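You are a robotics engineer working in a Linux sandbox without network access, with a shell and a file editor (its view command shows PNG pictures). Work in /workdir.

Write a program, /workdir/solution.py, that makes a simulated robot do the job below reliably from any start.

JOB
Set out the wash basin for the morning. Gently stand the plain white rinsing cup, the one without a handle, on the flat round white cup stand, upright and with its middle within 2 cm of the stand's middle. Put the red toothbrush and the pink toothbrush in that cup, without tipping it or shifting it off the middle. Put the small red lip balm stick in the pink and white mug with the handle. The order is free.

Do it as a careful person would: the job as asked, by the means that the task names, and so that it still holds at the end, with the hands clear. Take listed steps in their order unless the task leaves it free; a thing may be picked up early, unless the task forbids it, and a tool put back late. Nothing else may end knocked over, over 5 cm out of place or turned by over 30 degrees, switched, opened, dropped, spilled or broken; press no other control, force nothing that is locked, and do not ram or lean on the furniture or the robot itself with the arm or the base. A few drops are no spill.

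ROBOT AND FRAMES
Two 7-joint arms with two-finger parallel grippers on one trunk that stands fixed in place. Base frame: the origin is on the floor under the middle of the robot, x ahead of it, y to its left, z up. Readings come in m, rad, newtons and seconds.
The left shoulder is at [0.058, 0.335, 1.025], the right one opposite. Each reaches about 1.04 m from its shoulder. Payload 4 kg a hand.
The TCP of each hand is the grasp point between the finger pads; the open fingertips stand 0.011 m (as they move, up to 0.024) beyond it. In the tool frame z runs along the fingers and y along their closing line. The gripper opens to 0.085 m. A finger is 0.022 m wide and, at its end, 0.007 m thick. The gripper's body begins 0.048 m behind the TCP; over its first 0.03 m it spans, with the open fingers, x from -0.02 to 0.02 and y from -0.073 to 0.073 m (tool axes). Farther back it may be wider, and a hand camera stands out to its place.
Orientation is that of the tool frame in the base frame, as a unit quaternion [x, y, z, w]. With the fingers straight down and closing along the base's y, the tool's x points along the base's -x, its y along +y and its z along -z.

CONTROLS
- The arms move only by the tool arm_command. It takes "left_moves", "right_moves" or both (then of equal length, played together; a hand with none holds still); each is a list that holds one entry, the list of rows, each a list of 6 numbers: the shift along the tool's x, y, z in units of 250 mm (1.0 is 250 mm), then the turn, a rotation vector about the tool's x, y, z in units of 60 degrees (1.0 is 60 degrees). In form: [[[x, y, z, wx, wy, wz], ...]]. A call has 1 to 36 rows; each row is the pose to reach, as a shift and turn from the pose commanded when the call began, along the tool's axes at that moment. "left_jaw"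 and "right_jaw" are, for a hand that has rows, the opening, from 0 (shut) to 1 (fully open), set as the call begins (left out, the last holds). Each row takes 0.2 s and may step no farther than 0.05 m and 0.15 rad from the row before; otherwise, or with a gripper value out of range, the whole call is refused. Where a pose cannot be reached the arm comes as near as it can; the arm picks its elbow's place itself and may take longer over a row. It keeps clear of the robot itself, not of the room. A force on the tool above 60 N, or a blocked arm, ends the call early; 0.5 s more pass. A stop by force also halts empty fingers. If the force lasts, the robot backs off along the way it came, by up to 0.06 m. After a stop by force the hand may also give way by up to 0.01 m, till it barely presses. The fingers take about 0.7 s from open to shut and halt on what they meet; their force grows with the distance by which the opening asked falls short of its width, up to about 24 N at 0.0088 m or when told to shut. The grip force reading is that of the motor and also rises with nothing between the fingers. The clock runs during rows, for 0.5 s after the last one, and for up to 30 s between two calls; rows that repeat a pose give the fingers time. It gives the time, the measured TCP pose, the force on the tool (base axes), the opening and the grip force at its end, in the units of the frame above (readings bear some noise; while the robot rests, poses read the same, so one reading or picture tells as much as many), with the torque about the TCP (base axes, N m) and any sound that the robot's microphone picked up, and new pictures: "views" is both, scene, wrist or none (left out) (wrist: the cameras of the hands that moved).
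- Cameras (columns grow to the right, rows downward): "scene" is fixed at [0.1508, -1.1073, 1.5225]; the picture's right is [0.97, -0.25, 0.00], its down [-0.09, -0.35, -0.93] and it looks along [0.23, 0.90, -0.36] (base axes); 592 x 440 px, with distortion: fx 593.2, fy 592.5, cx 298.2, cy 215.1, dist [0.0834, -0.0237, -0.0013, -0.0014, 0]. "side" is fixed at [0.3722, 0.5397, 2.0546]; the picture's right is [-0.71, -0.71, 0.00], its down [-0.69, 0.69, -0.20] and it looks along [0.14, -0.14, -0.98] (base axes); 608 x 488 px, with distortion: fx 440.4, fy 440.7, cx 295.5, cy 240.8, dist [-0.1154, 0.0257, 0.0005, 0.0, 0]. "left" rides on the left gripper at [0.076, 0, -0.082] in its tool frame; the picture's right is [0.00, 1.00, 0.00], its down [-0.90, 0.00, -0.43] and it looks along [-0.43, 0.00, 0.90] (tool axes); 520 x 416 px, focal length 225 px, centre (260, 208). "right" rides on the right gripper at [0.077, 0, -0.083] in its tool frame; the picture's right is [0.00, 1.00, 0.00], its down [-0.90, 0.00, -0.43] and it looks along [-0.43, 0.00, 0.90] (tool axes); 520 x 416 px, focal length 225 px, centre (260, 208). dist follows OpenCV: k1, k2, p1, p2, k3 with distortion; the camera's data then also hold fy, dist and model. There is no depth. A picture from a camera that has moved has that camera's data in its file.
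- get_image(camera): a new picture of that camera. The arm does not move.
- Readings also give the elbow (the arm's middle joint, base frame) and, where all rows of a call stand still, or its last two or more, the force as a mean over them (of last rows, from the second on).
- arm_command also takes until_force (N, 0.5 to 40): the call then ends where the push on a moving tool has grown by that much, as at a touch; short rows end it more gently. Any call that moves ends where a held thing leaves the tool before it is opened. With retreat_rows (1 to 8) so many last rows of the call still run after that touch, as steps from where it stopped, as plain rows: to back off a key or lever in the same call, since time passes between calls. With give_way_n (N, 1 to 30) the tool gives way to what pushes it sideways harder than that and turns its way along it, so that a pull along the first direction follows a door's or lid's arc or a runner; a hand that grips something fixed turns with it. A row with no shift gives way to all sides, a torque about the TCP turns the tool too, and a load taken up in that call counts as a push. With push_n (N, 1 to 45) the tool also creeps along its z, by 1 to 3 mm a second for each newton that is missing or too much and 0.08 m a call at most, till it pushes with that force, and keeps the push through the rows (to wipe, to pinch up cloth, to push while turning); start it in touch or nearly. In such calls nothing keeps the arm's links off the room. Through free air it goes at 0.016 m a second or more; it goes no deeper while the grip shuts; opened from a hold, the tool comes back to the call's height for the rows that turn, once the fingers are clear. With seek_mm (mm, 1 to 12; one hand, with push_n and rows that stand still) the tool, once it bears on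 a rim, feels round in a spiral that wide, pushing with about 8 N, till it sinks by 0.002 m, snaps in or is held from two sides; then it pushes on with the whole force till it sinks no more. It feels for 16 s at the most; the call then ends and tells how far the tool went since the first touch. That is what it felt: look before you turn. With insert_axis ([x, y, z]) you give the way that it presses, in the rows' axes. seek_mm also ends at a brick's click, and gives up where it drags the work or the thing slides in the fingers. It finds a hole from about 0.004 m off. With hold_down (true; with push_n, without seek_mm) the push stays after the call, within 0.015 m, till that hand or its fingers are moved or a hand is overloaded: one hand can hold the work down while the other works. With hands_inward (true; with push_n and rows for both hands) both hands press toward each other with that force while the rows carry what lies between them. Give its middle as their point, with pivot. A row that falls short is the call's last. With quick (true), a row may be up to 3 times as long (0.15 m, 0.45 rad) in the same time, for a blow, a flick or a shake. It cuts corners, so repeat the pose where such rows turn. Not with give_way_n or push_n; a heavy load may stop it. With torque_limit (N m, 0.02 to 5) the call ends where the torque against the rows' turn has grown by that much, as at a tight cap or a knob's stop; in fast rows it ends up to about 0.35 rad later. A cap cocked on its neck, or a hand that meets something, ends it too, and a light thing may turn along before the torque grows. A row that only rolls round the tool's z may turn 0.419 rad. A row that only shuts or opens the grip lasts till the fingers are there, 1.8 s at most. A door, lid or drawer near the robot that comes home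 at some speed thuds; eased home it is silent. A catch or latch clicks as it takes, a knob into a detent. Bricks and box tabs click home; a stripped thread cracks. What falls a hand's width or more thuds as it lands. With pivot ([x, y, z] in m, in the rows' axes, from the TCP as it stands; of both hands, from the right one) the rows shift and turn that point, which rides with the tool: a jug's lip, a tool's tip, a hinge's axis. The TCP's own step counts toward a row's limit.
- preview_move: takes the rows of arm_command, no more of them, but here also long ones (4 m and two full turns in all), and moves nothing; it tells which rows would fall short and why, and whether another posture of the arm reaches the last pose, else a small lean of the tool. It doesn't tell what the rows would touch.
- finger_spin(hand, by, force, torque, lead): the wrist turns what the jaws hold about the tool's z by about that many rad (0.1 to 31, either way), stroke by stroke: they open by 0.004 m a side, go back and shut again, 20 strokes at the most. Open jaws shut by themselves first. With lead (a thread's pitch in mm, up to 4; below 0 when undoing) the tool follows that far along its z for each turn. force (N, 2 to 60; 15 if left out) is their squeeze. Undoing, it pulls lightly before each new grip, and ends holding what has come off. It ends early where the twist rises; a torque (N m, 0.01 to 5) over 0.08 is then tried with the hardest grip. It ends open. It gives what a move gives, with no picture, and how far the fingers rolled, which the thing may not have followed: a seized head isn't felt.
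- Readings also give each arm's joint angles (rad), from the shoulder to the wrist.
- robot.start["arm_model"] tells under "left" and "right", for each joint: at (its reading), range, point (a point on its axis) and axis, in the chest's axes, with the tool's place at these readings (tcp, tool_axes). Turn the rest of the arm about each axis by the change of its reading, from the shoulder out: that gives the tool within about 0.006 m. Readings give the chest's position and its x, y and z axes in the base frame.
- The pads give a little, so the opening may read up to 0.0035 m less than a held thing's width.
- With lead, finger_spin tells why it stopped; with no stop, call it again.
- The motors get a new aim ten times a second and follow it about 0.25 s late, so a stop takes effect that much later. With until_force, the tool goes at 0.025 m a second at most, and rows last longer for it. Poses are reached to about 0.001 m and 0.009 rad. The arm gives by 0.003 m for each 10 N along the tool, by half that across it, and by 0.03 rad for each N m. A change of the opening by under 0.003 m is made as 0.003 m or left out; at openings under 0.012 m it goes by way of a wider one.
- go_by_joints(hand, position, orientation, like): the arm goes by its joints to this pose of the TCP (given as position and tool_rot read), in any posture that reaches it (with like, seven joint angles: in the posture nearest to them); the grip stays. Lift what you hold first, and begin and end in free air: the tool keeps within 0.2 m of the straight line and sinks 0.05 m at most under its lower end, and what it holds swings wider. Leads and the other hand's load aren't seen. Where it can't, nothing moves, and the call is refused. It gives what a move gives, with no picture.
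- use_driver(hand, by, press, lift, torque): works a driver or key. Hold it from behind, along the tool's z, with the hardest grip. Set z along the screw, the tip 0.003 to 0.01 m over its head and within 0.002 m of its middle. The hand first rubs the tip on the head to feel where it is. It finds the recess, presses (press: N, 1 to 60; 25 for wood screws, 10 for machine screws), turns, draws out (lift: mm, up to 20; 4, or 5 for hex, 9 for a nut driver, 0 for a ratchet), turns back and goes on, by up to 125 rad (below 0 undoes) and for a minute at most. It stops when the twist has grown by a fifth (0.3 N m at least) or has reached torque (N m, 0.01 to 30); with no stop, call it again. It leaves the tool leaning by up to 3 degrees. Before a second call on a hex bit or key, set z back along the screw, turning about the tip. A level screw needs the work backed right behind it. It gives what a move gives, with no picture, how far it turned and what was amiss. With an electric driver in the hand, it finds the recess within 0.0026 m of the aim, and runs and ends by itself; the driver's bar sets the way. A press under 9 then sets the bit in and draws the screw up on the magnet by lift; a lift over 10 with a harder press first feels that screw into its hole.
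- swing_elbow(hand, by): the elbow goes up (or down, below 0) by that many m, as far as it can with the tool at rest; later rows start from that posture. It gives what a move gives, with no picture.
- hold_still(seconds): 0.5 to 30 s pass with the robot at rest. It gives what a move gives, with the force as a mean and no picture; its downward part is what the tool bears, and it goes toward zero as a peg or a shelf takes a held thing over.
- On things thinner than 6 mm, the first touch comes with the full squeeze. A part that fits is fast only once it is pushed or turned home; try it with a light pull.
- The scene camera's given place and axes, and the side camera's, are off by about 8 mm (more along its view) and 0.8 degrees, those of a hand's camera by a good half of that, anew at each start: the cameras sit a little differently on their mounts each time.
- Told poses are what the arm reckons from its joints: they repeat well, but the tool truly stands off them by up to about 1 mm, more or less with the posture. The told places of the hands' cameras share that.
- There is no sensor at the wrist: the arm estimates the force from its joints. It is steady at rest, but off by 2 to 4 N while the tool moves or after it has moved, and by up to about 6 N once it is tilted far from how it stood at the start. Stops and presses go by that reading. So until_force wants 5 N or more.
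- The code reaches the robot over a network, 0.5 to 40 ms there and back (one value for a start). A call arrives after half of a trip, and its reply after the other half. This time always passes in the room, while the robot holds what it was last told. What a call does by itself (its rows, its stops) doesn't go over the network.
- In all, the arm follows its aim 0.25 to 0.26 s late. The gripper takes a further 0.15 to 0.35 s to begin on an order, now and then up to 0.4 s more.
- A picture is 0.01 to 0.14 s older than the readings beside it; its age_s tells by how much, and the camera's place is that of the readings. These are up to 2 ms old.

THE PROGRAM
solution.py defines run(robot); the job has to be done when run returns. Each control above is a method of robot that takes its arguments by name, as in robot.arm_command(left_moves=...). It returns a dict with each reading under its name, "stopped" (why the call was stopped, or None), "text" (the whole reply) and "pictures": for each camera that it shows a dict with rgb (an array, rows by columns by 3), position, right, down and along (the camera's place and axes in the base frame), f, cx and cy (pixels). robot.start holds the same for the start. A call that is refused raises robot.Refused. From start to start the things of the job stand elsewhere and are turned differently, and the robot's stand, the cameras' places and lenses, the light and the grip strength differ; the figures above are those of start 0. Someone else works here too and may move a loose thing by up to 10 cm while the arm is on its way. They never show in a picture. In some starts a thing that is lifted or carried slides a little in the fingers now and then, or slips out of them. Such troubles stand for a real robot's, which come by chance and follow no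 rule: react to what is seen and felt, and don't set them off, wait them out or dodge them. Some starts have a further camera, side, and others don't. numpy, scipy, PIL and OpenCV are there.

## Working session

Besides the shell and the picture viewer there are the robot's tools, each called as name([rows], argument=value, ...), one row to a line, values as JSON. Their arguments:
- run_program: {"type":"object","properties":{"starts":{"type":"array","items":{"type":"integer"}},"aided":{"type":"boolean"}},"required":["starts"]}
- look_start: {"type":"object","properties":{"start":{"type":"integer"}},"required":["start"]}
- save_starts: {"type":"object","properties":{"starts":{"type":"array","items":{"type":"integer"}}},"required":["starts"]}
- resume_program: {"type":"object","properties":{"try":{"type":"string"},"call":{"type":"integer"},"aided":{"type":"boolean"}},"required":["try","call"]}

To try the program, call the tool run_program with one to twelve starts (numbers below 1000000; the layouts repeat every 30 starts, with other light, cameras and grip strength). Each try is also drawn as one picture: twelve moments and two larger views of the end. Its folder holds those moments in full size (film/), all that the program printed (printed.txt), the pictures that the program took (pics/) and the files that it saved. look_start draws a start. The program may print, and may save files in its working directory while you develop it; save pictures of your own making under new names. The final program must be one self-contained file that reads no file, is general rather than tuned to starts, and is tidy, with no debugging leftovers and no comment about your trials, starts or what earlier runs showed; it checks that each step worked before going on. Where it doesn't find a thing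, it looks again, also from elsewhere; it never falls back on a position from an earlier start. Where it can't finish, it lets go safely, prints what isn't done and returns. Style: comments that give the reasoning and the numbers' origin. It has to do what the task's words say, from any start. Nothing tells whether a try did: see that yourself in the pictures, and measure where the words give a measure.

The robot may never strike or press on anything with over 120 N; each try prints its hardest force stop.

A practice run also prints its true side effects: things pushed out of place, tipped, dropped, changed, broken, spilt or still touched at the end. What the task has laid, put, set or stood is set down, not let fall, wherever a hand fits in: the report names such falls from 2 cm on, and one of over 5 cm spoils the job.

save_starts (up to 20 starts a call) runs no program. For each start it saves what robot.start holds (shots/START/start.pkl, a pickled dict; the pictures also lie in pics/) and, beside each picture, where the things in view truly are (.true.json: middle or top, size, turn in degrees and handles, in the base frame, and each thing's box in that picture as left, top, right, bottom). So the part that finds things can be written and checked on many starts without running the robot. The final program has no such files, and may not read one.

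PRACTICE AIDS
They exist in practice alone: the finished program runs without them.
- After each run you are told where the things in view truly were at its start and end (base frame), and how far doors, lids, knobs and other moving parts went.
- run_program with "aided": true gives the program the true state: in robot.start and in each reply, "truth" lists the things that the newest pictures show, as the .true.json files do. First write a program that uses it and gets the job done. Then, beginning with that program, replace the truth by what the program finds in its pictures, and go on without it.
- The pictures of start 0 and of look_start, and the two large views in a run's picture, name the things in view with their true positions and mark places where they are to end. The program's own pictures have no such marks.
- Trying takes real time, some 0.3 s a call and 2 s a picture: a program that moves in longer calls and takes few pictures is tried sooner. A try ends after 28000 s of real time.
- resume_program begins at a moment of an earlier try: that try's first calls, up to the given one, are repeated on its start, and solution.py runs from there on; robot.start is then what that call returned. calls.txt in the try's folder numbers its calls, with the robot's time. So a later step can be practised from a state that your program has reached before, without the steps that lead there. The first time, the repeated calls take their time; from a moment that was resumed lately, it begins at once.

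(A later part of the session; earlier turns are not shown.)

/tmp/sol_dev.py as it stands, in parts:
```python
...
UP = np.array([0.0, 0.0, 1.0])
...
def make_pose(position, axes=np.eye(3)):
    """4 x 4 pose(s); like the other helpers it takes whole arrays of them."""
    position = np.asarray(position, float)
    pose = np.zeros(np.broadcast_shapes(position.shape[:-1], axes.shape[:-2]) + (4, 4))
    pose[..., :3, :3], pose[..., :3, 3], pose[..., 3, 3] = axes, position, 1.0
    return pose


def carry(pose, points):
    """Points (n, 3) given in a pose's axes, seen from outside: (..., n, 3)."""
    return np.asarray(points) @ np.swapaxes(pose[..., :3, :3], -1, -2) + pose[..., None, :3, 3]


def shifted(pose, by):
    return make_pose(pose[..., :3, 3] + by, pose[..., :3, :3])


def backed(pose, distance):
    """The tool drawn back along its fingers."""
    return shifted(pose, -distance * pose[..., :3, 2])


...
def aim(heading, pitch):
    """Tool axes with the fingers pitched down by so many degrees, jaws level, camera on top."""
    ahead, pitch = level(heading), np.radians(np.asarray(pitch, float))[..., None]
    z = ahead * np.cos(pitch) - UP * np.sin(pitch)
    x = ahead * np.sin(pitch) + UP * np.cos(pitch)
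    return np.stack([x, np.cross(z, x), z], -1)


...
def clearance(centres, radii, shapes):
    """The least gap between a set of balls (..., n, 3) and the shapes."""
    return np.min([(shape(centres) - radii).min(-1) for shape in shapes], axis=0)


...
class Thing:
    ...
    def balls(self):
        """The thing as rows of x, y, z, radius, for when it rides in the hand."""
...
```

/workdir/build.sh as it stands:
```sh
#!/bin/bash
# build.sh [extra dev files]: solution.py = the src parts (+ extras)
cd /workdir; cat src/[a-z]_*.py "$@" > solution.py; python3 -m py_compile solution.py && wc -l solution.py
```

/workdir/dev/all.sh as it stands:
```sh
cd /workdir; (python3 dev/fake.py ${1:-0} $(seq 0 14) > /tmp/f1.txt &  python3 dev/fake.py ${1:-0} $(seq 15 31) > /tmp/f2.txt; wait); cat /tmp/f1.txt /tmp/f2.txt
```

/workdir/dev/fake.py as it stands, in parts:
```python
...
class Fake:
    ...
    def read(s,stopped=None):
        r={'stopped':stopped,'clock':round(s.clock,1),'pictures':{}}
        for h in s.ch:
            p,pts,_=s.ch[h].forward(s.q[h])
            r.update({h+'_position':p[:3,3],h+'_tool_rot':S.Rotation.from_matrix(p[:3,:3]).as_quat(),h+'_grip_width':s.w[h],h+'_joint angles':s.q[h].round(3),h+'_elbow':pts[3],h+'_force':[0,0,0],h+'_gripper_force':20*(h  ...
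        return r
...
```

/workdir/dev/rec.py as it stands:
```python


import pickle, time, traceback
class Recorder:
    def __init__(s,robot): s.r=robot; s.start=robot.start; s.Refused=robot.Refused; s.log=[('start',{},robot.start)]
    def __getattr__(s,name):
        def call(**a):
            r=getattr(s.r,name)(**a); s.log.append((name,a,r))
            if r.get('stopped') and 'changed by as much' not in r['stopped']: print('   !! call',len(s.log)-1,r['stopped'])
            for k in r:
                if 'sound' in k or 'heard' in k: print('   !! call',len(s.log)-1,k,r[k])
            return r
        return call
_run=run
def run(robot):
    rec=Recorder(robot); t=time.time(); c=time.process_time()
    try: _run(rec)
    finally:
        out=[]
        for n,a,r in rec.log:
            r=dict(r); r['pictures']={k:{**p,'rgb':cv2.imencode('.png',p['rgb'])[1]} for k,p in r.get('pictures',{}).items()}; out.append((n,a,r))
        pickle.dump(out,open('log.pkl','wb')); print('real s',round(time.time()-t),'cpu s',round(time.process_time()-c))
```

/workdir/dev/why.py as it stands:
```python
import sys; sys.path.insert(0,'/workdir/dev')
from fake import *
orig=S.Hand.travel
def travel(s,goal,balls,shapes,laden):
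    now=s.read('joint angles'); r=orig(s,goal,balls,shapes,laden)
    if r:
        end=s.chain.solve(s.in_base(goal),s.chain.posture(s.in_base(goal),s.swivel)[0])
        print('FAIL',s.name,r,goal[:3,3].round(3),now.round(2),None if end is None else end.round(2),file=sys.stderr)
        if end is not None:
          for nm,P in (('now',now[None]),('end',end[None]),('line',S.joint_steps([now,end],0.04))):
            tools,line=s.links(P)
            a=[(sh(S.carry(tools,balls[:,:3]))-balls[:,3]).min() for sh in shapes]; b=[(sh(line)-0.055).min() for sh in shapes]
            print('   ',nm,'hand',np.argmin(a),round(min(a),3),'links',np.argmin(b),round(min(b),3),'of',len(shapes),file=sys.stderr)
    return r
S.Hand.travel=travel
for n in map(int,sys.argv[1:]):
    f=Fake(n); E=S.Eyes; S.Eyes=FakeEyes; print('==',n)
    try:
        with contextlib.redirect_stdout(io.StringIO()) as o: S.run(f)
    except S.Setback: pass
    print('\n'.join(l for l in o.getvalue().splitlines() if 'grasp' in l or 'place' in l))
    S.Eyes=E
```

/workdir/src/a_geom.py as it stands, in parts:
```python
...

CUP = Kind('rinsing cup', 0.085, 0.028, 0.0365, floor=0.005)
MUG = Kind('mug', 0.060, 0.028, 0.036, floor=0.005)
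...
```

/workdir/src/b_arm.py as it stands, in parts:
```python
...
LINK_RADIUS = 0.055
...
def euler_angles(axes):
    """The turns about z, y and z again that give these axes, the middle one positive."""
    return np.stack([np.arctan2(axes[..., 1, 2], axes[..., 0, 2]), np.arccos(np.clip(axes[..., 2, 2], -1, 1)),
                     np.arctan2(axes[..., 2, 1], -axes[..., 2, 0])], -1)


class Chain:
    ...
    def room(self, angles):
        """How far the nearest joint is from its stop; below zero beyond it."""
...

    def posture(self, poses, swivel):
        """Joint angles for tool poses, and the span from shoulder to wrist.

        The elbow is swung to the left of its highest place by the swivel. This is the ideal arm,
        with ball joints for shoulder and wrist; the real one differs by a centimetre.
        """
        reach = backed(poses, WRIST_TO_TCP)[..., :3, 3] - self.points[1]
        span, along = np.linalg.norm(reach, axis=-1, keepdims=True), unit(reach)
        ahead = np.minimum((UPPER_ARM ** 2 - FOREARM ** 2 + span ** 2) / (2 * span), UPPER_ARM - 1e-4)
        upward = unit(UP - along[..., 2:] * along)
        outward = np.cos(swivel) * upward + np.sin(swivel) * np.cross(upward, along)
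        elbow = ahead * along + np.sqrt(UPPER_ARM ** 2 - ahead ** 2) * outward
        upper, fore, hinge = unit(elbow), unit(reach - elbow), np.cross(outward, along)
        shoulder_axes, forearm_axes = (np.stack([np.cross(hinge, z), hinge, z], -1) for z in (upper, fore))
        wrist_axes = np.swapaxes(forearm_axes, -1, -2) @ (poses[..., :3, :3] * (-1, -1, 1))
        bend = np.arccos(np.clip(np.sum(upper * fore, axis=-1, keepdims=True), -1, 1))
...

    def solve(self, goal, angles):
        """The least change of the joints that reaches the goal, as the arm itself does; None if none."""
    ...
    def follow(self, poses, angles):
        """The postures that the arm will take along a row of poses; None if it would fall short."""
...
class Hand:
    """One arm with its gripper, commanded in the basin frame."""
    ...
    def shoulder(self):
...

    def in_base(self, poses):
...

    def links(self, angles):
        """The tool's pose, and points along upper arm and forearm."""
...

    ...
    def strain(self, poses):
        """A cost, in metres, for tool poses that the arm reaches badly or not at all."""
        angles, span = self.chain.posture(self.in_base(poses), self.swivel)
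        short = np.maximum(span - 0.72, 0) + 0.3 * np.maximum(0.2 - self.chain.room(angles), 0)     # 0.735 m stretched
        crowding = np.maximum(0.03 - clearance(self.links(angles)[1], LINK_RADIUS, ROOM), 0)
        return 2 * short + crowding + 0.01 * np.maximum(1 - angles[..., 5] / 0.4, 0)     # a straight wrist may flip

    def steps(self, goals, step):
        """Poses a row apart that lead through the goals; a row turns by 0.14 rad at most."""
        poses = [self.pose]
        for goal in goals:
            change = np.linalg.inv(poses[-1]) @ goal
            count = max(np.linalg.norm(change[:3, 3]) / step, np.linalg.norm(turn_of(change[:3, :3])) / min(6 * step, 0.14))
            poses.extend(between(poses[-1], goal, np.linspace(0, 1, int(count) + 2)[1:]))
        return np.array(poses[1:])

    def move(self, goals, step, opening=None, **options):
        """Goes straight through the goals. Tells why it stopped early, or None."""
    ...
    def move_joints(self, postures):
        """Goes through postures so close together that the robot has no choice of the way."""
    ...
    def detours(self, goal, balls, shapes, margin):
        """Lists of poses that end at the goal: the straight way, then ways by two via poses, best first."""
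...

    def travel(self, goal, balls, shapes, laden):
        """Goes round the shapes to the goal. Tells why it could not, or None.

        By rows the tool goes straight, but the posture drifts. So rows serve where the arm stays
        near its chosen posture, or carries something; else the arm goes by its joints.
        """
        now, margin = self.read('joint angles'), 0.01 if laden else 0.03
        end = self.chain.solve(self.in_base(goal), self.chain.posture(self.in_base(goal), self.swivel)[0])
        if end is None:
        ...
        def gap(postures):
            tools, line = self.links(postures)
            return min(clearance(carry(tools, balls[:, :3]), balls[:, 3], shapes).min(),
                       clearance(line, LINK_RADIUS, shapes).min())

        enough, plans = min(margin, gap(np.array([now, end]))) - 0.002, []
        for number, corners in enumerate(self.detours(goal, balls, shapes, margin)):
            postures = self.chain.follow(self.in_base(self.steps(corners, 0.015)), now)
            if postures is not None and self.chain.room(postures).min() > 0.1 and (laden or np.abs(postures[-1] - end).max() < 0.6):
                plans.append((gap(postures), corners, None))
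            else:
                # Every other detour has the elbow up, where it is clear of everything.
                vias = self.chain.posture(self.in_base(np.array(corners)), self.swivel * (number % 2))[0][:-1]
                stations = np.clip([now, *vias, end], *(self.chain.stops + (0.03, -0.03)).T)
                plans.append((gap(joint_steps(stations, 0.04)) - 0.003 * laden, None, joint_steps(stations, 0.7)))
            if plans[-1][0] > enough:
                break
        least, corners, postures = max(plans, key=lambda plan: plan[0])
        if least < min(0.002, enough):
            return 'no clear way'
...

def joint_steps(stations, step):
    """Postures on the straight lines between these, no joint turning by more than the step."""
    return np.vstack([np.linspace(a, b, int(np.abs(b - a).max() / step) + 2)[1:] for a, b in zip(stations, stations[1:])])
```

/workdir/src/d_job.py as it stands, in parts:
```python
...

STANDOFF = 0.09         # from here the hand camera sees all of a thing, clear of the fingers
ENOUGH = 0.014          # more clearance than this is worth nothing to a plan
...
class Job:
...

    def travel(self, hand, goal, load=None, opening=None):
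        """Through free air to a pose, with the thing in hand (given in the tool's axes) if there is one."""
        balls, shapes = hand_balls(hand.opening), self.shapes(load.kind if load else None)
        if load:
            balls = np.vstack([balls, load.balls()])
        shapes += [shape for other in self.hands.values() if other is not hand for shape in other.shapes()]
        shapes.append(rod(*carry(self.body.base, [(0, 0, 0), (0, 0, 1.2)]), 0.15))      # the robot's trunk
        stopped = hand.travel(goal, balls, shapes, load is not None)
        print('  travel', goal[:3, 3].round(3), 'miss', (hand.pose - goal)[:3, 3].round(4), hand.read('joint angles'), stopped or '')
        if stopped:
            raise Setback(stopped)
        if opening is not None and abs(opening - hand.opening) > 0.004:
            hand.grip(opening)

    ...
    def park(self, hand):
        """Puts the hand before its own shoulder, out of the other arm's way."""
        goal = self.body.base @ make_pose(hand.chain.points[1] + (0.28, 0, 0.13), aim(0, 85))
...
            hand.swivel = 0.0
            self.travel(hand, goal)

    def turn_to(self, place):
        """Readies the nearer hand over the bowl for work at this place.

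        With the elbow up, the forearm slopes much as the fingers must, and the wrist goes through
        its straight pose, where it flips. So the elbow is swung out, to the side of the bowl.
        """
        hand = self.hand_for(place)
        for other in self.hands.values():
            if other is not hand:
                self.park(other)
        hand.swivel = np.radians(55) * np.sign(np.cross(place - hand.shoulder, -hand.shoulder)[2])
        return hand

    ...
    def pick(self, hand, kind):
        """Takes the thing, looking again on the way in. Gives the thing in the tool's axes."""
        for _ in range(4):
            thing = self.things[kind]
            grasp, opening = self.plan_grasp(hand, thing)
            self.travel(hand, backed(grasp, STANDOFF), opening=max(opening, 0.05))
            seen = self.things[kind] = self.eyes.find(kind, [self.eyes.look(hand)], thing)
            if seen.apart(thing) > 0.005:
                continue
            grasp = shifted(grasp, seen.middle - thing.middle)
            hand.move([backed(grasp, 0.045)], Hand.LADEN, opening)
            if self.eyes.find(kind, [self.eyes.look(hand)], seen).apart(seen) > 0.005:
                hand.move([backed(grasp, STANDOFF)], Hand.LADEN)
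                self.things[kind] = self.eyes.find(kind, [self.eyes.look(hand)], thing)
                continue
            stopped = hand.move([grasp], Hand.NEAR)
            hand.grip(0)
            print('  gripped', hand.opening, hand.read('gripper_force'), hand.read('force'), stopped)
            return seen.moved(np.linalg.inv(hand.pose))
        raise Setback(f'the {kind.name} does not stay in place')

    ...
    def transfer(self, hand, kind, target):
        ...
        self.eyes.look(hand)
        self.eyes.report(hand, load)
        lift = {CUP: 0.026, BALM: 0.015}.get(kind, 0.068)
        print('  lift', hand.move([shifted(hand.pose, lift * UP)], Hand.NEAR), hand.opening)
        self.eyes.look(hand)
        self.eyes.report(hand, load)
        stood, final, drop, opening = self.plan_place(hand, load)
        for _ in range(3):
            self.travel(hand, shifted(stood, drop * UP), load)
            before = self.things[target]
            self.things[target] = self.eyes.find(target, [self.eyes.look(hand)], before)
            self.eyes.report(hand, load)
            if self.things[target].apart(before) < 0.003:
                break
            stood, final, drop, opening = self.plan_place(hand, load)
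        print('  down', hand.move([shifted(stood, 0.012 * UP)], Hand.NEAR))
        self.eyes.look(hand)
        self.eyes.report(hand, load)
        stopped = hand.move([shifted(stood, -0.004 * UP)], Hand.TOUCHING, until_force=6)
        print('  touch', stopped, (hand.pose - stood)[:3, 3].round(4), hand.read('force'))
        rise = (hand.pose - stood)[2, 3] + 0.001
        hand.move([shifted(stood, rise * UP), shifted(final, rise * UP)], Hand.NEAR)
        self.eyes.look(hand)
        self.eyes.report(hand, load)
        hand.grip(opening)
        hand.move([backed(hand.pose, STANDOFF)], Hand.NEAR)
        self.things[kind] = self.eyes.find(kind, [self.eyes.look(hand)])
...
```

```bash
cd /workdir && python3 - <<'E'
s=open('src/d_job.py').read()
s=s.replace('''        goal = self.body.base @ make_pose(hand.chain.points[1] + (0.28, 0, 0.13), aim(0, 85))
        if np.linalg.norm((goal - hand.pose)[:3, 3]) > 0.2:
            hand.swivel = 0.0
            self.travel(hand, goal)
''','''        ahead, aside, _ = hand.read('position')
        if ahead > 0.55 or aside / hand.chain.points[1, 1] < 0.9:
            hand.swivel = 0.0
            self.travel(hand, self.body.base @ make_pose(hand.chain.points[1] + (0.38, 0, 0.11), aim(0, 90)))
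''')
open('src/d_job.py','w').write(s)
E
python3 dev/why.py 10 11 2>&1; python3 dev/fake.py 2 10 | grep -v "now\|touch\|down\|lift\|gripp" | cut -c1-150
```

```text
FAIL left no clear way [-0.034  0.31   1.028] [ 1.18  0.73  1.54  1.68 -1.    1.    0.53] [ 1.18  0.82  1.33  1.36 -0.54  1.08 -0.52]
    now hand 6 0.08 links 31 0.006 of 32
    end hand 0 0.143 links 31 -0.006 of 32
    line hand 6 0.082 links 31 -0.006 of 32
FAIL left no clear way [-0.05   0.37   1.028] [ 0.82  0.95  1.35  1.67 -1.51  0.99  1.1 ] [ 1.17  0.74  1.54  1.68 -1.    1.    0.53]
    now hand 6 0.035 links 31 0.073 of 32
    end hand 6 0.1 links 31 0.007 of 32
    line hand 6 0.041 links 31 0.007 of 32
== 10
  grasp rinsing cup: worth 0.0063 gap 0.0073 heading -55 pitch 55 opening 0.085
  place rinsing cup: worth 0.0140 gap 0.0261 heading -20 lean -80
  grasp red toothbrush: worth 0.0137 gap 0.0151 heading -30 pitch 28 opening 0.04
  place red toothbrush: worth 0.0138 gap 0.0380 heading -30 lean -20
  grasp pink toothbrush: worth 0.0073 gap 0.0106 heading -75 pitch 20 opening 0.024
  place pink toothbrush: worth 0.0058 gap 0.0106 heading -70 lean 160
  grasp lip balm: worth 0.0140 gap 0.0193 heading -10 pitch 55 opening 0.05
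  place lip balm: worth 0.0026 gap 0.0026 heading -5 lean 174
== 11
  grasp rinsing cup: worth 0.0066 gap 0.0074 heading -60 pitch 45 opening 0.085
  place rinsing cup: worth 0.0135 gap 0.0139 heading -45 lean 151
  grasp red toothbrush: worth 0.0137 gap 0.0151 heading -30 pitch 28 opening 0.04
  place red toothbrush: worth 0.0132 gap 0.0268 heading -80 lean -20
  grasp pink toothbrush: worth 0.0078 gap 0.0112 heading -75 pitch 20 opening 0.024
  place pink toothbrush: worth 0.0057 gap 0.0106 heading -80 lean 160
  grasp lip balm: worth 0.0140 gap 0.0408 heading -10 pitch 55 opening 0.05
  place lip balm: worth 0.0026 gap 0.0026 heading -10 lean -175
10 clock 227 bend -0.17 room 0.18 gap 0.006 cpu 9 joints 45 laden 0 ['SETBACK top no clear way']
  travel [-0.226  0.505  1.135] miss [-0.  0. -0.] [-1.000e-02  1.640e-01  6.000e-03  1.393e+00 -1.000e-03  1.585e+00
  1.600e-02] 
  travel [-0.117 -0.275  1.03 ] miss [-0. -0. -0.] [ 1.114  0.698  1.79   2.133 -1.284  0.626  0.818] 
  travel [-0.021 -0.17   0.998] miss [-0.0001 -0.0001 -0.0003] [ 0.944  1.021  1.167  1.31   0.053  1.095 -1.469] 
  travel [-0.083 -0.199  0.998] miss [-0. -0.  0.] [ 1.193  0.801  1.276  1.904  0.223  0.49  -1.358] 
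  grasp rinsing cup: worth 0.0063 gap 0.0073 heading -55 pitch 55 opening 0.085
  travel [-0.004 -0.392  0.927] miss [-0.0001  0.     -0.0003] [ 0.472  0.952  1.253  1.564 -0.877  0.708 -0.082] 
  place rinsing cup: worth 0.0140 gap 0.0261 heading -20 lean -80
  travel [-0.076 -0.334  0.879] miss [ 0.0001 -0.      0.0002] [-0.344  0.514 -0.055  2.027 -1.404 -0.053  1.376] 
  travel [-0.109 -0.263  1.03 ] miss [-0.0001 -0.     -0.0001] [ 1.164  0.521  1.557  2.082 -0.705  0.344  0.154] 
  travel [-0.068 -0.19   0.998] miss [-0. -0. -0.] [ 1.169  0.91   1.324  1.773  0.024  0.633 -1.255] 
  grasp red toothbrush: worth 0.0137 gap 0.0151 heading -30 pitch 28 opening 0.04
  travel [ 0.004 -0.311  0.98 ] miss [-0. -0. -0.] [ 0.778  0.922  1.338  2.085 -2.468  0.511  1.682] 
  place red toothbrush: worth 0.0138 gap 0.0380 heading -30 lean -20
  travel [-0.073 -0.334  1.043] miss [-0. -0. -0.] [ 0.897  0.665  1.526  2.242 -2.317  0.504  1.807] 
  travel [-0.109 -0.263  1.03 ] miss [-0. -0. -0.] [ 1.155  0.709  1.733  2.082 -1.093  0.549  0.499] 
  travel [-0.068 -0.19   0.998] miss [-0. -0. -0.] [ 1.169  0.91   1.324  1.773  0.024  0.633 -1.255] 
  grasp pink toothbrush: worth 0.0073 gap 0.0106 heading -75 pitch 20 opening 0.024
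  travel [ 0.117 -0.194  0.948] miss [-0.0002 -0.0001  0.    ] [ 0.654  1.43   1.303  0.685 -0.05   1.302 -1.534] 
  place pink toothbrush: worth 0.0058 gap 0.0106 heading -70 lean 160
  travel [-0.09  -0.322  1.021] miss [-0.  0.  0.] [ 1.043  1.115  1.468  1.893  0.073  0.441 -1.362] 
  travel [-0.109 -0.263  1.03 ] miss [-0. -0. -0.] [ 1.155  0.709  1.733  2.082 -1.093  0.549  0.499] 
  travel [-0.068 -0.19   0.998] miss [-0. -0. -0.] [ 1.169  0.91   1.324  1.773  0.024  0.633 -1.255] 
  travel [-0.227 -0.165  1.135] miss [-0.0001 -0.     -0.    ] [-1.100e-02  1.610e-01  6.000e-03  1.396e+00 -1.000e-03  1.584e+00
  1.800e-02] 
  travel [-0.066  0.394  1.017] miss [ 0.  0. -0.] [ 1.174  0.726  1.627  1.885 -1.266  0.997  1.027] 
  travel [-0.027  0.273  1.017] miss [-0.0001  0.0001 -0.0003] [ 1.153  0.918  1.207  1.14  -0.327  1.216 -1.019] 
  travel [-0.063  0.334  1.017] miss [-0.  0.  0.] [ 1.23   0.536  1.094  1.712 -0.246  0.633 -0.433] 
  grasp lip balm: worth 0.0140 gap 0.0193 heading -10 pitch 55 opening 0.05
  travel [0.128 0.38  0.926] miss [-0.0001  0.     -0.0001] [ 0.687  1.013  1.176  1.321 -1.362  0.919  0.817] 
  place lip balm: worth 0.0026 gap 0.0026 heading -5 lean 174
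  travel [0.062 0.432 0.927] miss [-0.0002  0.0001 -0.0002] [ 0.755  0.903  1.209  1.614 -1.402  0.844  0.975] 
  travel [-0.05   0.37   1.028] miss [-0. -0.  0.] [ 1.177  0.733  1.537  1.684 -0.996  0.999  0.533] 
  travel [-0.034  0.31   1.028] miss [-0.0161  0.06    0.    ] [ 1.177  0.733  1.537  1.684 -0.996  0.999  0.533] no clear way
SETBACK top no clear way
```

```bash
cd /workdir && python3 - <<'E'
s=open('src/b_arm.py').read()
s=s.replace('''        return self.senses * np.concatenate([euler_angles(shoulder_axes), bend, euler_angles(wrist_axes)], -1), span[..., 0]
''','''        angles = self.senses * np.concatenate([euler_angles(shoulder_axes), bend, euler_angles(wrist_axes)], -1)
        flipped = (angles * (1, 1, 1, 1, 1, -1, 1) + np.pi * np.array([1, 1, 1, 1, 2, 1, 2])) % (2 * np.pi) - np.pi
        return np.where((self.room(flipped) > self.room(angles) + 0.1)[..., None], flipped, angles), span[..., 0]
''')
s=s.replace("1 - angles[..., 5] / 0.4","1 - np.abs(angles[..., 5]) / 0.4")
s=s.replace('''            if postures is not None and self.chain.room(postures).min() > 0.1 and (laden or np.abs(postures[-1] - end).max() < 0.6):
                plans.append((gap(postures), corners, None))
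            else:
''','''            if postures is not None and self.chain.room(postures).min() > min(0.1, self.chain.room(now) - 0.01) and (
                    laden or np.abs(postures[-1] - end)[[0, 2]].max() < 0.7 and self.chain.room(postures[-1]) > min(0.6, self.chain.room(end) - 0.15)):
                plans.append((gap(postures), corners, None))
            if not plans or plans[-1][1] is not corners or (plans[-1][0] <= enough and not laden):
''')
open('src/b_arm.py','w').write(s)
s=open('src/d_job.py').read()
s=s.replace("np.radians(55) * np.sign","np.radians(SW) * np.sign").replace("(0, 0, 1.2)]), 0.15)","(0, 0, 1.2)]), 0.1)")
s=s.replace("STANDOFF = 0.09 ","import os; SW=float(os.environ.get('SW',40))\nSTANDOFF = 0.09 ")
open('src/d_job.py','w').write(s)
E
for sw in 0 25 45; do echo SW $sw; SW=$sw python3 dev/fake.py 0 0 2 7 10 11 13 20 28; done
```

```text
SW 0
0 clock 220 bend -1.18 room 0.21 gap 0.006 cpu 8 joints 39 laden 0 []
2 clock 233 bend -1.22 room 0.19 gap 0.006 cpu 11 joints 44 laden 0 []
7 clock 220 bend -1.19 room 0.27 gap 0.005 cpu 9 joints 38 laden 0 []
10 clock 166 bend -1.47 room 0.18 gap 0.006 cpu 6 joints 12 laden 0 []
11 clock 143 bend 0.28 room 0.05 gap 0.006 cpu 6 joints 4 laden 0 []
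13 clock 154 bend 0.16 room 0.04 gap 0.006 cpu 7 joints 9 laden 0 []
20 clock 156 bend 0.26 room 0.00 gap 0.005 cpu 7 joints 7 laden 0 []
28 clock 224 bend -1.02 room 0.15 gap 0.006 cpu 9 joints 43 laden 0 []
SW 25
0 clock 249 bend -1.03 room 0.21 gap 0.008 cpu 10 joints 53 laden 0 []
2 clock 248 bend -1.21 room 0.01 gap 0.007 cpu 7 joints 51 laden 0 []
7 clock 231 bend -1.03 room 0.20 gap 0.005 cpu 6 joints 47 laden 0 []
10 clock 158 bend -1.32 room 0.19 gap 0.007 cpu 6 joints 10 laden 0 []
11 clock 179 bend 0.17 room 0.00 gap 0.008 cpu 6 joints 23 laden 0 []
13 clock 174 bend -0.96 room 0.20 gap 0.006 cpu 6 joints 16 laden 0 []
20 clock 192 bend -1.57 room 0.22 gap 0.005 cpu 7 joints 25 laden 0 []
28 clock 230 bend -0.87 room 0.15 gap 0.009 cpu 4 joints 44 laden 0 []
SW 45
0 clock 172 bend -1.09 room 0.18 gap 0.006 cpu 8 joints 18 laden 0 []
2 clock 206 bend 0.21 room 0.24 gap 0.007 cpu 8 joints 33 laden 6 []
7 clock 171 bend -1.09 room 0.19 gap 0.005 cpu 7 joints 18 laden 0 []
10 clock 195 bend -0.73 room 0.22 gap 0.007 cpu 7 joints 27 laden 0 []
11 clock 213 bend -0.77 room 0.35 gap 0.007 cpu 6 joints 37 laden 0 []
13 clock 176 bend -1.23 room 0.22 gap 0.006 cpu 9 joints 17 laden 0 []
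20 clock 176 bend -0.81 room 0.30 gap 0.005 cpu 8 joints 18 laden 0 []
28 clock 191 bend -0.17 room 0.19 gap 0.007 cpu 7 joints 28 laden 0 []
```

```bash
cd /workdir && python3 - <<'E'
s=open('src/b_arm.py').read()
old=s[s.index("    def travel(self, goal"):s.index("def joint_steps")]
new='''    def travel(self, goal, balls, shapes, laden, onward):
        """Goes round the shapes to the goal, fit to go on through the onward poses. Tells why not, or None.

        By rows the tool goes straight, but the posture drifts. So rows serve while the joints stay
        off their stops and the elbow near its place; else the arm goes by its joints, which sets it right.
        """
        chain, now, margin = self.chain, self.read('joint angles'), 0.01 if laden else 0.03
        end = chain.solve(self.in_base(goal), chain.posture(self.in_base(goal), self.swivel)[0])
        if end is None:
            return 'out of reach'

        def gap(postures):
            tools, line = self.links(postures)
            return min(clearance(carry(tools, balls[:, :3]), balls[:, 3], shapes).min(),
                       clearance(line, LINK_RADIUS, shapes).min())

        def by_rows(corners):
            way = chain.follow(self.in_base(self.steps(corners, 0.015)), now)
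            if way is None or chain.room(way).min() < min(0.1, chain.room(now) - 0.01):
                return -np.inf
            rest = chain.follow(self.in_base(self.steps([goal, *onward], 0.015, goal)), way[-1])
            if rest is None or chain.room(rest).min() < 0.15 or clearance(self.links(rest)[1], LINK_RADIUS, shapes).min() < 0.01:
                return -np.inf
            return gap(way) if laden or np.abs(way[-1] - end)[[0, 2]].max() < 0.8 else -np.inf

        enough, plans = min(margin, gap(np.array([now, end]))) - 0.002, []
        for number, corners in enumerate(self.detours(goal, balls, shapes, margin)):
            plans.append((by_rows(corners), corners, None))
            if plans[-1][0] < enough and (not laden or number > 10):
                # Every other detour has the elbow up, where it is clear of everything.
                vias = chain.posture(self.in_base(np.array(corners)), self.swivel * (number % 2))[0][:-1]
                stations = np.clip([now, *vias, end], *(chain.stops + (0.03, -0.03)).T)
                plans.append((gap(joint_steps(stations, 0.04)), None, joint_steps(stations, 0.7)))
            if plans[-1][0] >= enough:
                break
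        least, corners, postures = max(plans, key=lambda plan: plan[0])
        if least < min(0.002, enough):
            return 'no clear way'
        if corners is None:
            return self.move_joints(postures) or self.move([goal], self.LADEN)
        return self.move(corners, self.LADEN if laden else self.FREE)


'''
s=s.replace(old,new)
s=s.replace('''    def steps(self, goals, step):''','''    def steps(self, goals, step, start=None):''').replace("        poses = [self.pose]\n","        poses = [self.pose if start is None else start]\n")
open('src/b_arm.py','w').write(s)
s=open('src/d_job.py').read()
s=s.replace("import os; SW=float(os.environ.get('SW',40))\n","")
s=s.replace("np.radians(SW) * np.sign(np.cross(place - hand.shoulder, -hand.shoulder)[2])","np.radians(50) * np.sign(hand.shoulder[1]) * (place[1] * hand.shoulder[1] < -0.03)")
s=s.replace("goal, load=None, opening=None):","goal, load=None, opening=None, onward=()):").replace("load is not None)\n","load is not None, onward)\n")
s=s.replace("opening=max(opening, 0.05))","opening=max(opening, 0.05), onward=[grasp, shifted(grasp, 0.07 * UP)])")
s=s.replace("self.travel(hand, shifted(stood, drop * UP), load)","self.travel(hand, shifted(stood, drop * UP), load, onward=[stood, final, backed(final, STANDOFF)])")
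open('src/d_job.py','w').write(s)
E
sed -i 's/def travel(s,goal,balls,shapes,laden):/def travel(s,goal,balls,shapes,laden,onward):/; s/orig(s,goal,balls,shapes,laden)/orig(s,goal,balls,shapes,laden,onward)/' dev/why.py; bash dev/all.sh | cut -c1-100 | column -c 200
```

```text
bash: column: command not found
```

```bash
cd /workdir && cat /tmp/f1.txt /tmp/f2.txt | sed 's/clock //; s/bend //; s/ laden 0//; s/ \[\]//' | paste - -
```

```text
0 159 -1.34 room 0.21 gap 0.006 cpu 7 joints 16 laden 7	1 148 -0.66 room 0.24 gap 0.005 cpu 7 joints 8
2 168 0.37 room 0.27 gap 0.007 cpu 5 joints 15	3 168 -0.06 room 0.17 gap 0.005 cpu 8 joints 18
4 149 -0.36 room 0.31 gap 0.005 cpu 7 joints 9	5 164 -1.66 room 0.15 gap 0.006 cpu 9 joints 15 ['SETBACK top no clear way']
6 155 0.09 room 0.40 gap 0.005 cpu 5 joints 12	7 159 0.01 room 0.27 gap 0.005 cpu 6 joints 14
8 146 -0.29 room 0.25 gap 0.005 cpu 6 joints 7	9 155 0.28 room 0.22 gap 0.005 cpu 6 joints 11
10 152 -0.44 room 0.07 gap 0.006 cpu 7 joints 8 laden 3	11 147 0.41 room 0.00 gap 0.006 cpu 7 joints 6 laden 3
12 155 0.34 room 0.21 gap 0.006 cpu 6 joints 11	13 157 0.16 room 0.00 gap 0.006 cpu 9 joints 12 laden 3
14 150 -0.60 room 0.28 gap 0.005 cpu 7 joints 8	15 156 0.07 room 0.19 gap 0.006 cpu 7 joints 11
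16 157 -0.06 room 0.20 gap 0.005 cpu 7 joints 13	17 148 0.07 room 0.21 gap 0.005 cpu 6 joints 9
18 144 0.25 room 0.21 gap 0.008 cpu 5 joints 7	19 160 -0.60 room 0.28 gap 0.005 cpu 7 joints 10
20 156 0.38 room 0.00 gap 0.005 cpu 7 joints 9 laden 4	21 184 -0.51 room 0.38 gap 0.007 cpu 6 joints 25
22 181 -0.51 room 0.38 gap 0.007 cpu 5 joints 22	23 155 0.22 room 0.18 gap 0.005 cpu 7 joints 14 laden 3
24 146 0.18 room 0.23 gap 0.006 cpu 7 joints 9	25 162 -0.09 room 0.21 gap 0.006 cpu 6 joints 12
26 158 0.19 room 0.24 gap 0.005 cpu 7 joints 11	27 162 0.09 room 0.21 gap 0.005 cpu 7 joints 15
28 173 -0.79 room 0.25 gap 0.008 cpu 8 joints 20	29 158 0.01 room 0.30 gap 0.005 cpu 7 joints 10
30 149 -0.03 room 0.30 gap 0.005 cpu 6 joints 10	31 147 -0.66 room 0.24 gap 0.005 cpu 6 joints 8
```

```bash
cd /workdir && python3 - <<'E'
s=open('dev/rec.py').read()
s=s.replace("import pickle, time, traceback","import pickle, time, traceback, sys")
s=s.replace("    try: _run(rec)\n    finally:\n","    so=sys.stdout; sys.stdout=open('debug.txt','w',buffering=1)\n    try: _run(rec)\n    except Exception: traceback.print_exc(file=sys.stdout); print('CRASH')\n    finally:\n        sys.stdout=so; print(''.join(l[:150].rstrip()+'\\n' for l in open('debug.txt') if not l.startswith(' ') or '!!' in l or '**' in l)[-900:],end='')\n")
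open('dev/rec.py','w').write(s)
s=open('src/d_job.py').read()
s=s.replace("hand.move([shifted(stood, -0.004 * UP)], Hand.TOUCHING, until_force=6)","hand.move([shifted(stood, -0.005 * UP)], Hand.TOUCHING, until_force=5)")
open('src/d_job.py','w').write(s)
s=open('src/a_geom.py').read()
s=s.replace("floor=0.005","floor=0.004")
open('src/a_geom.py','w').write(s)
E
./build.sh dev/aided.py dev/rec.py
```

```text
854 solution.py
```

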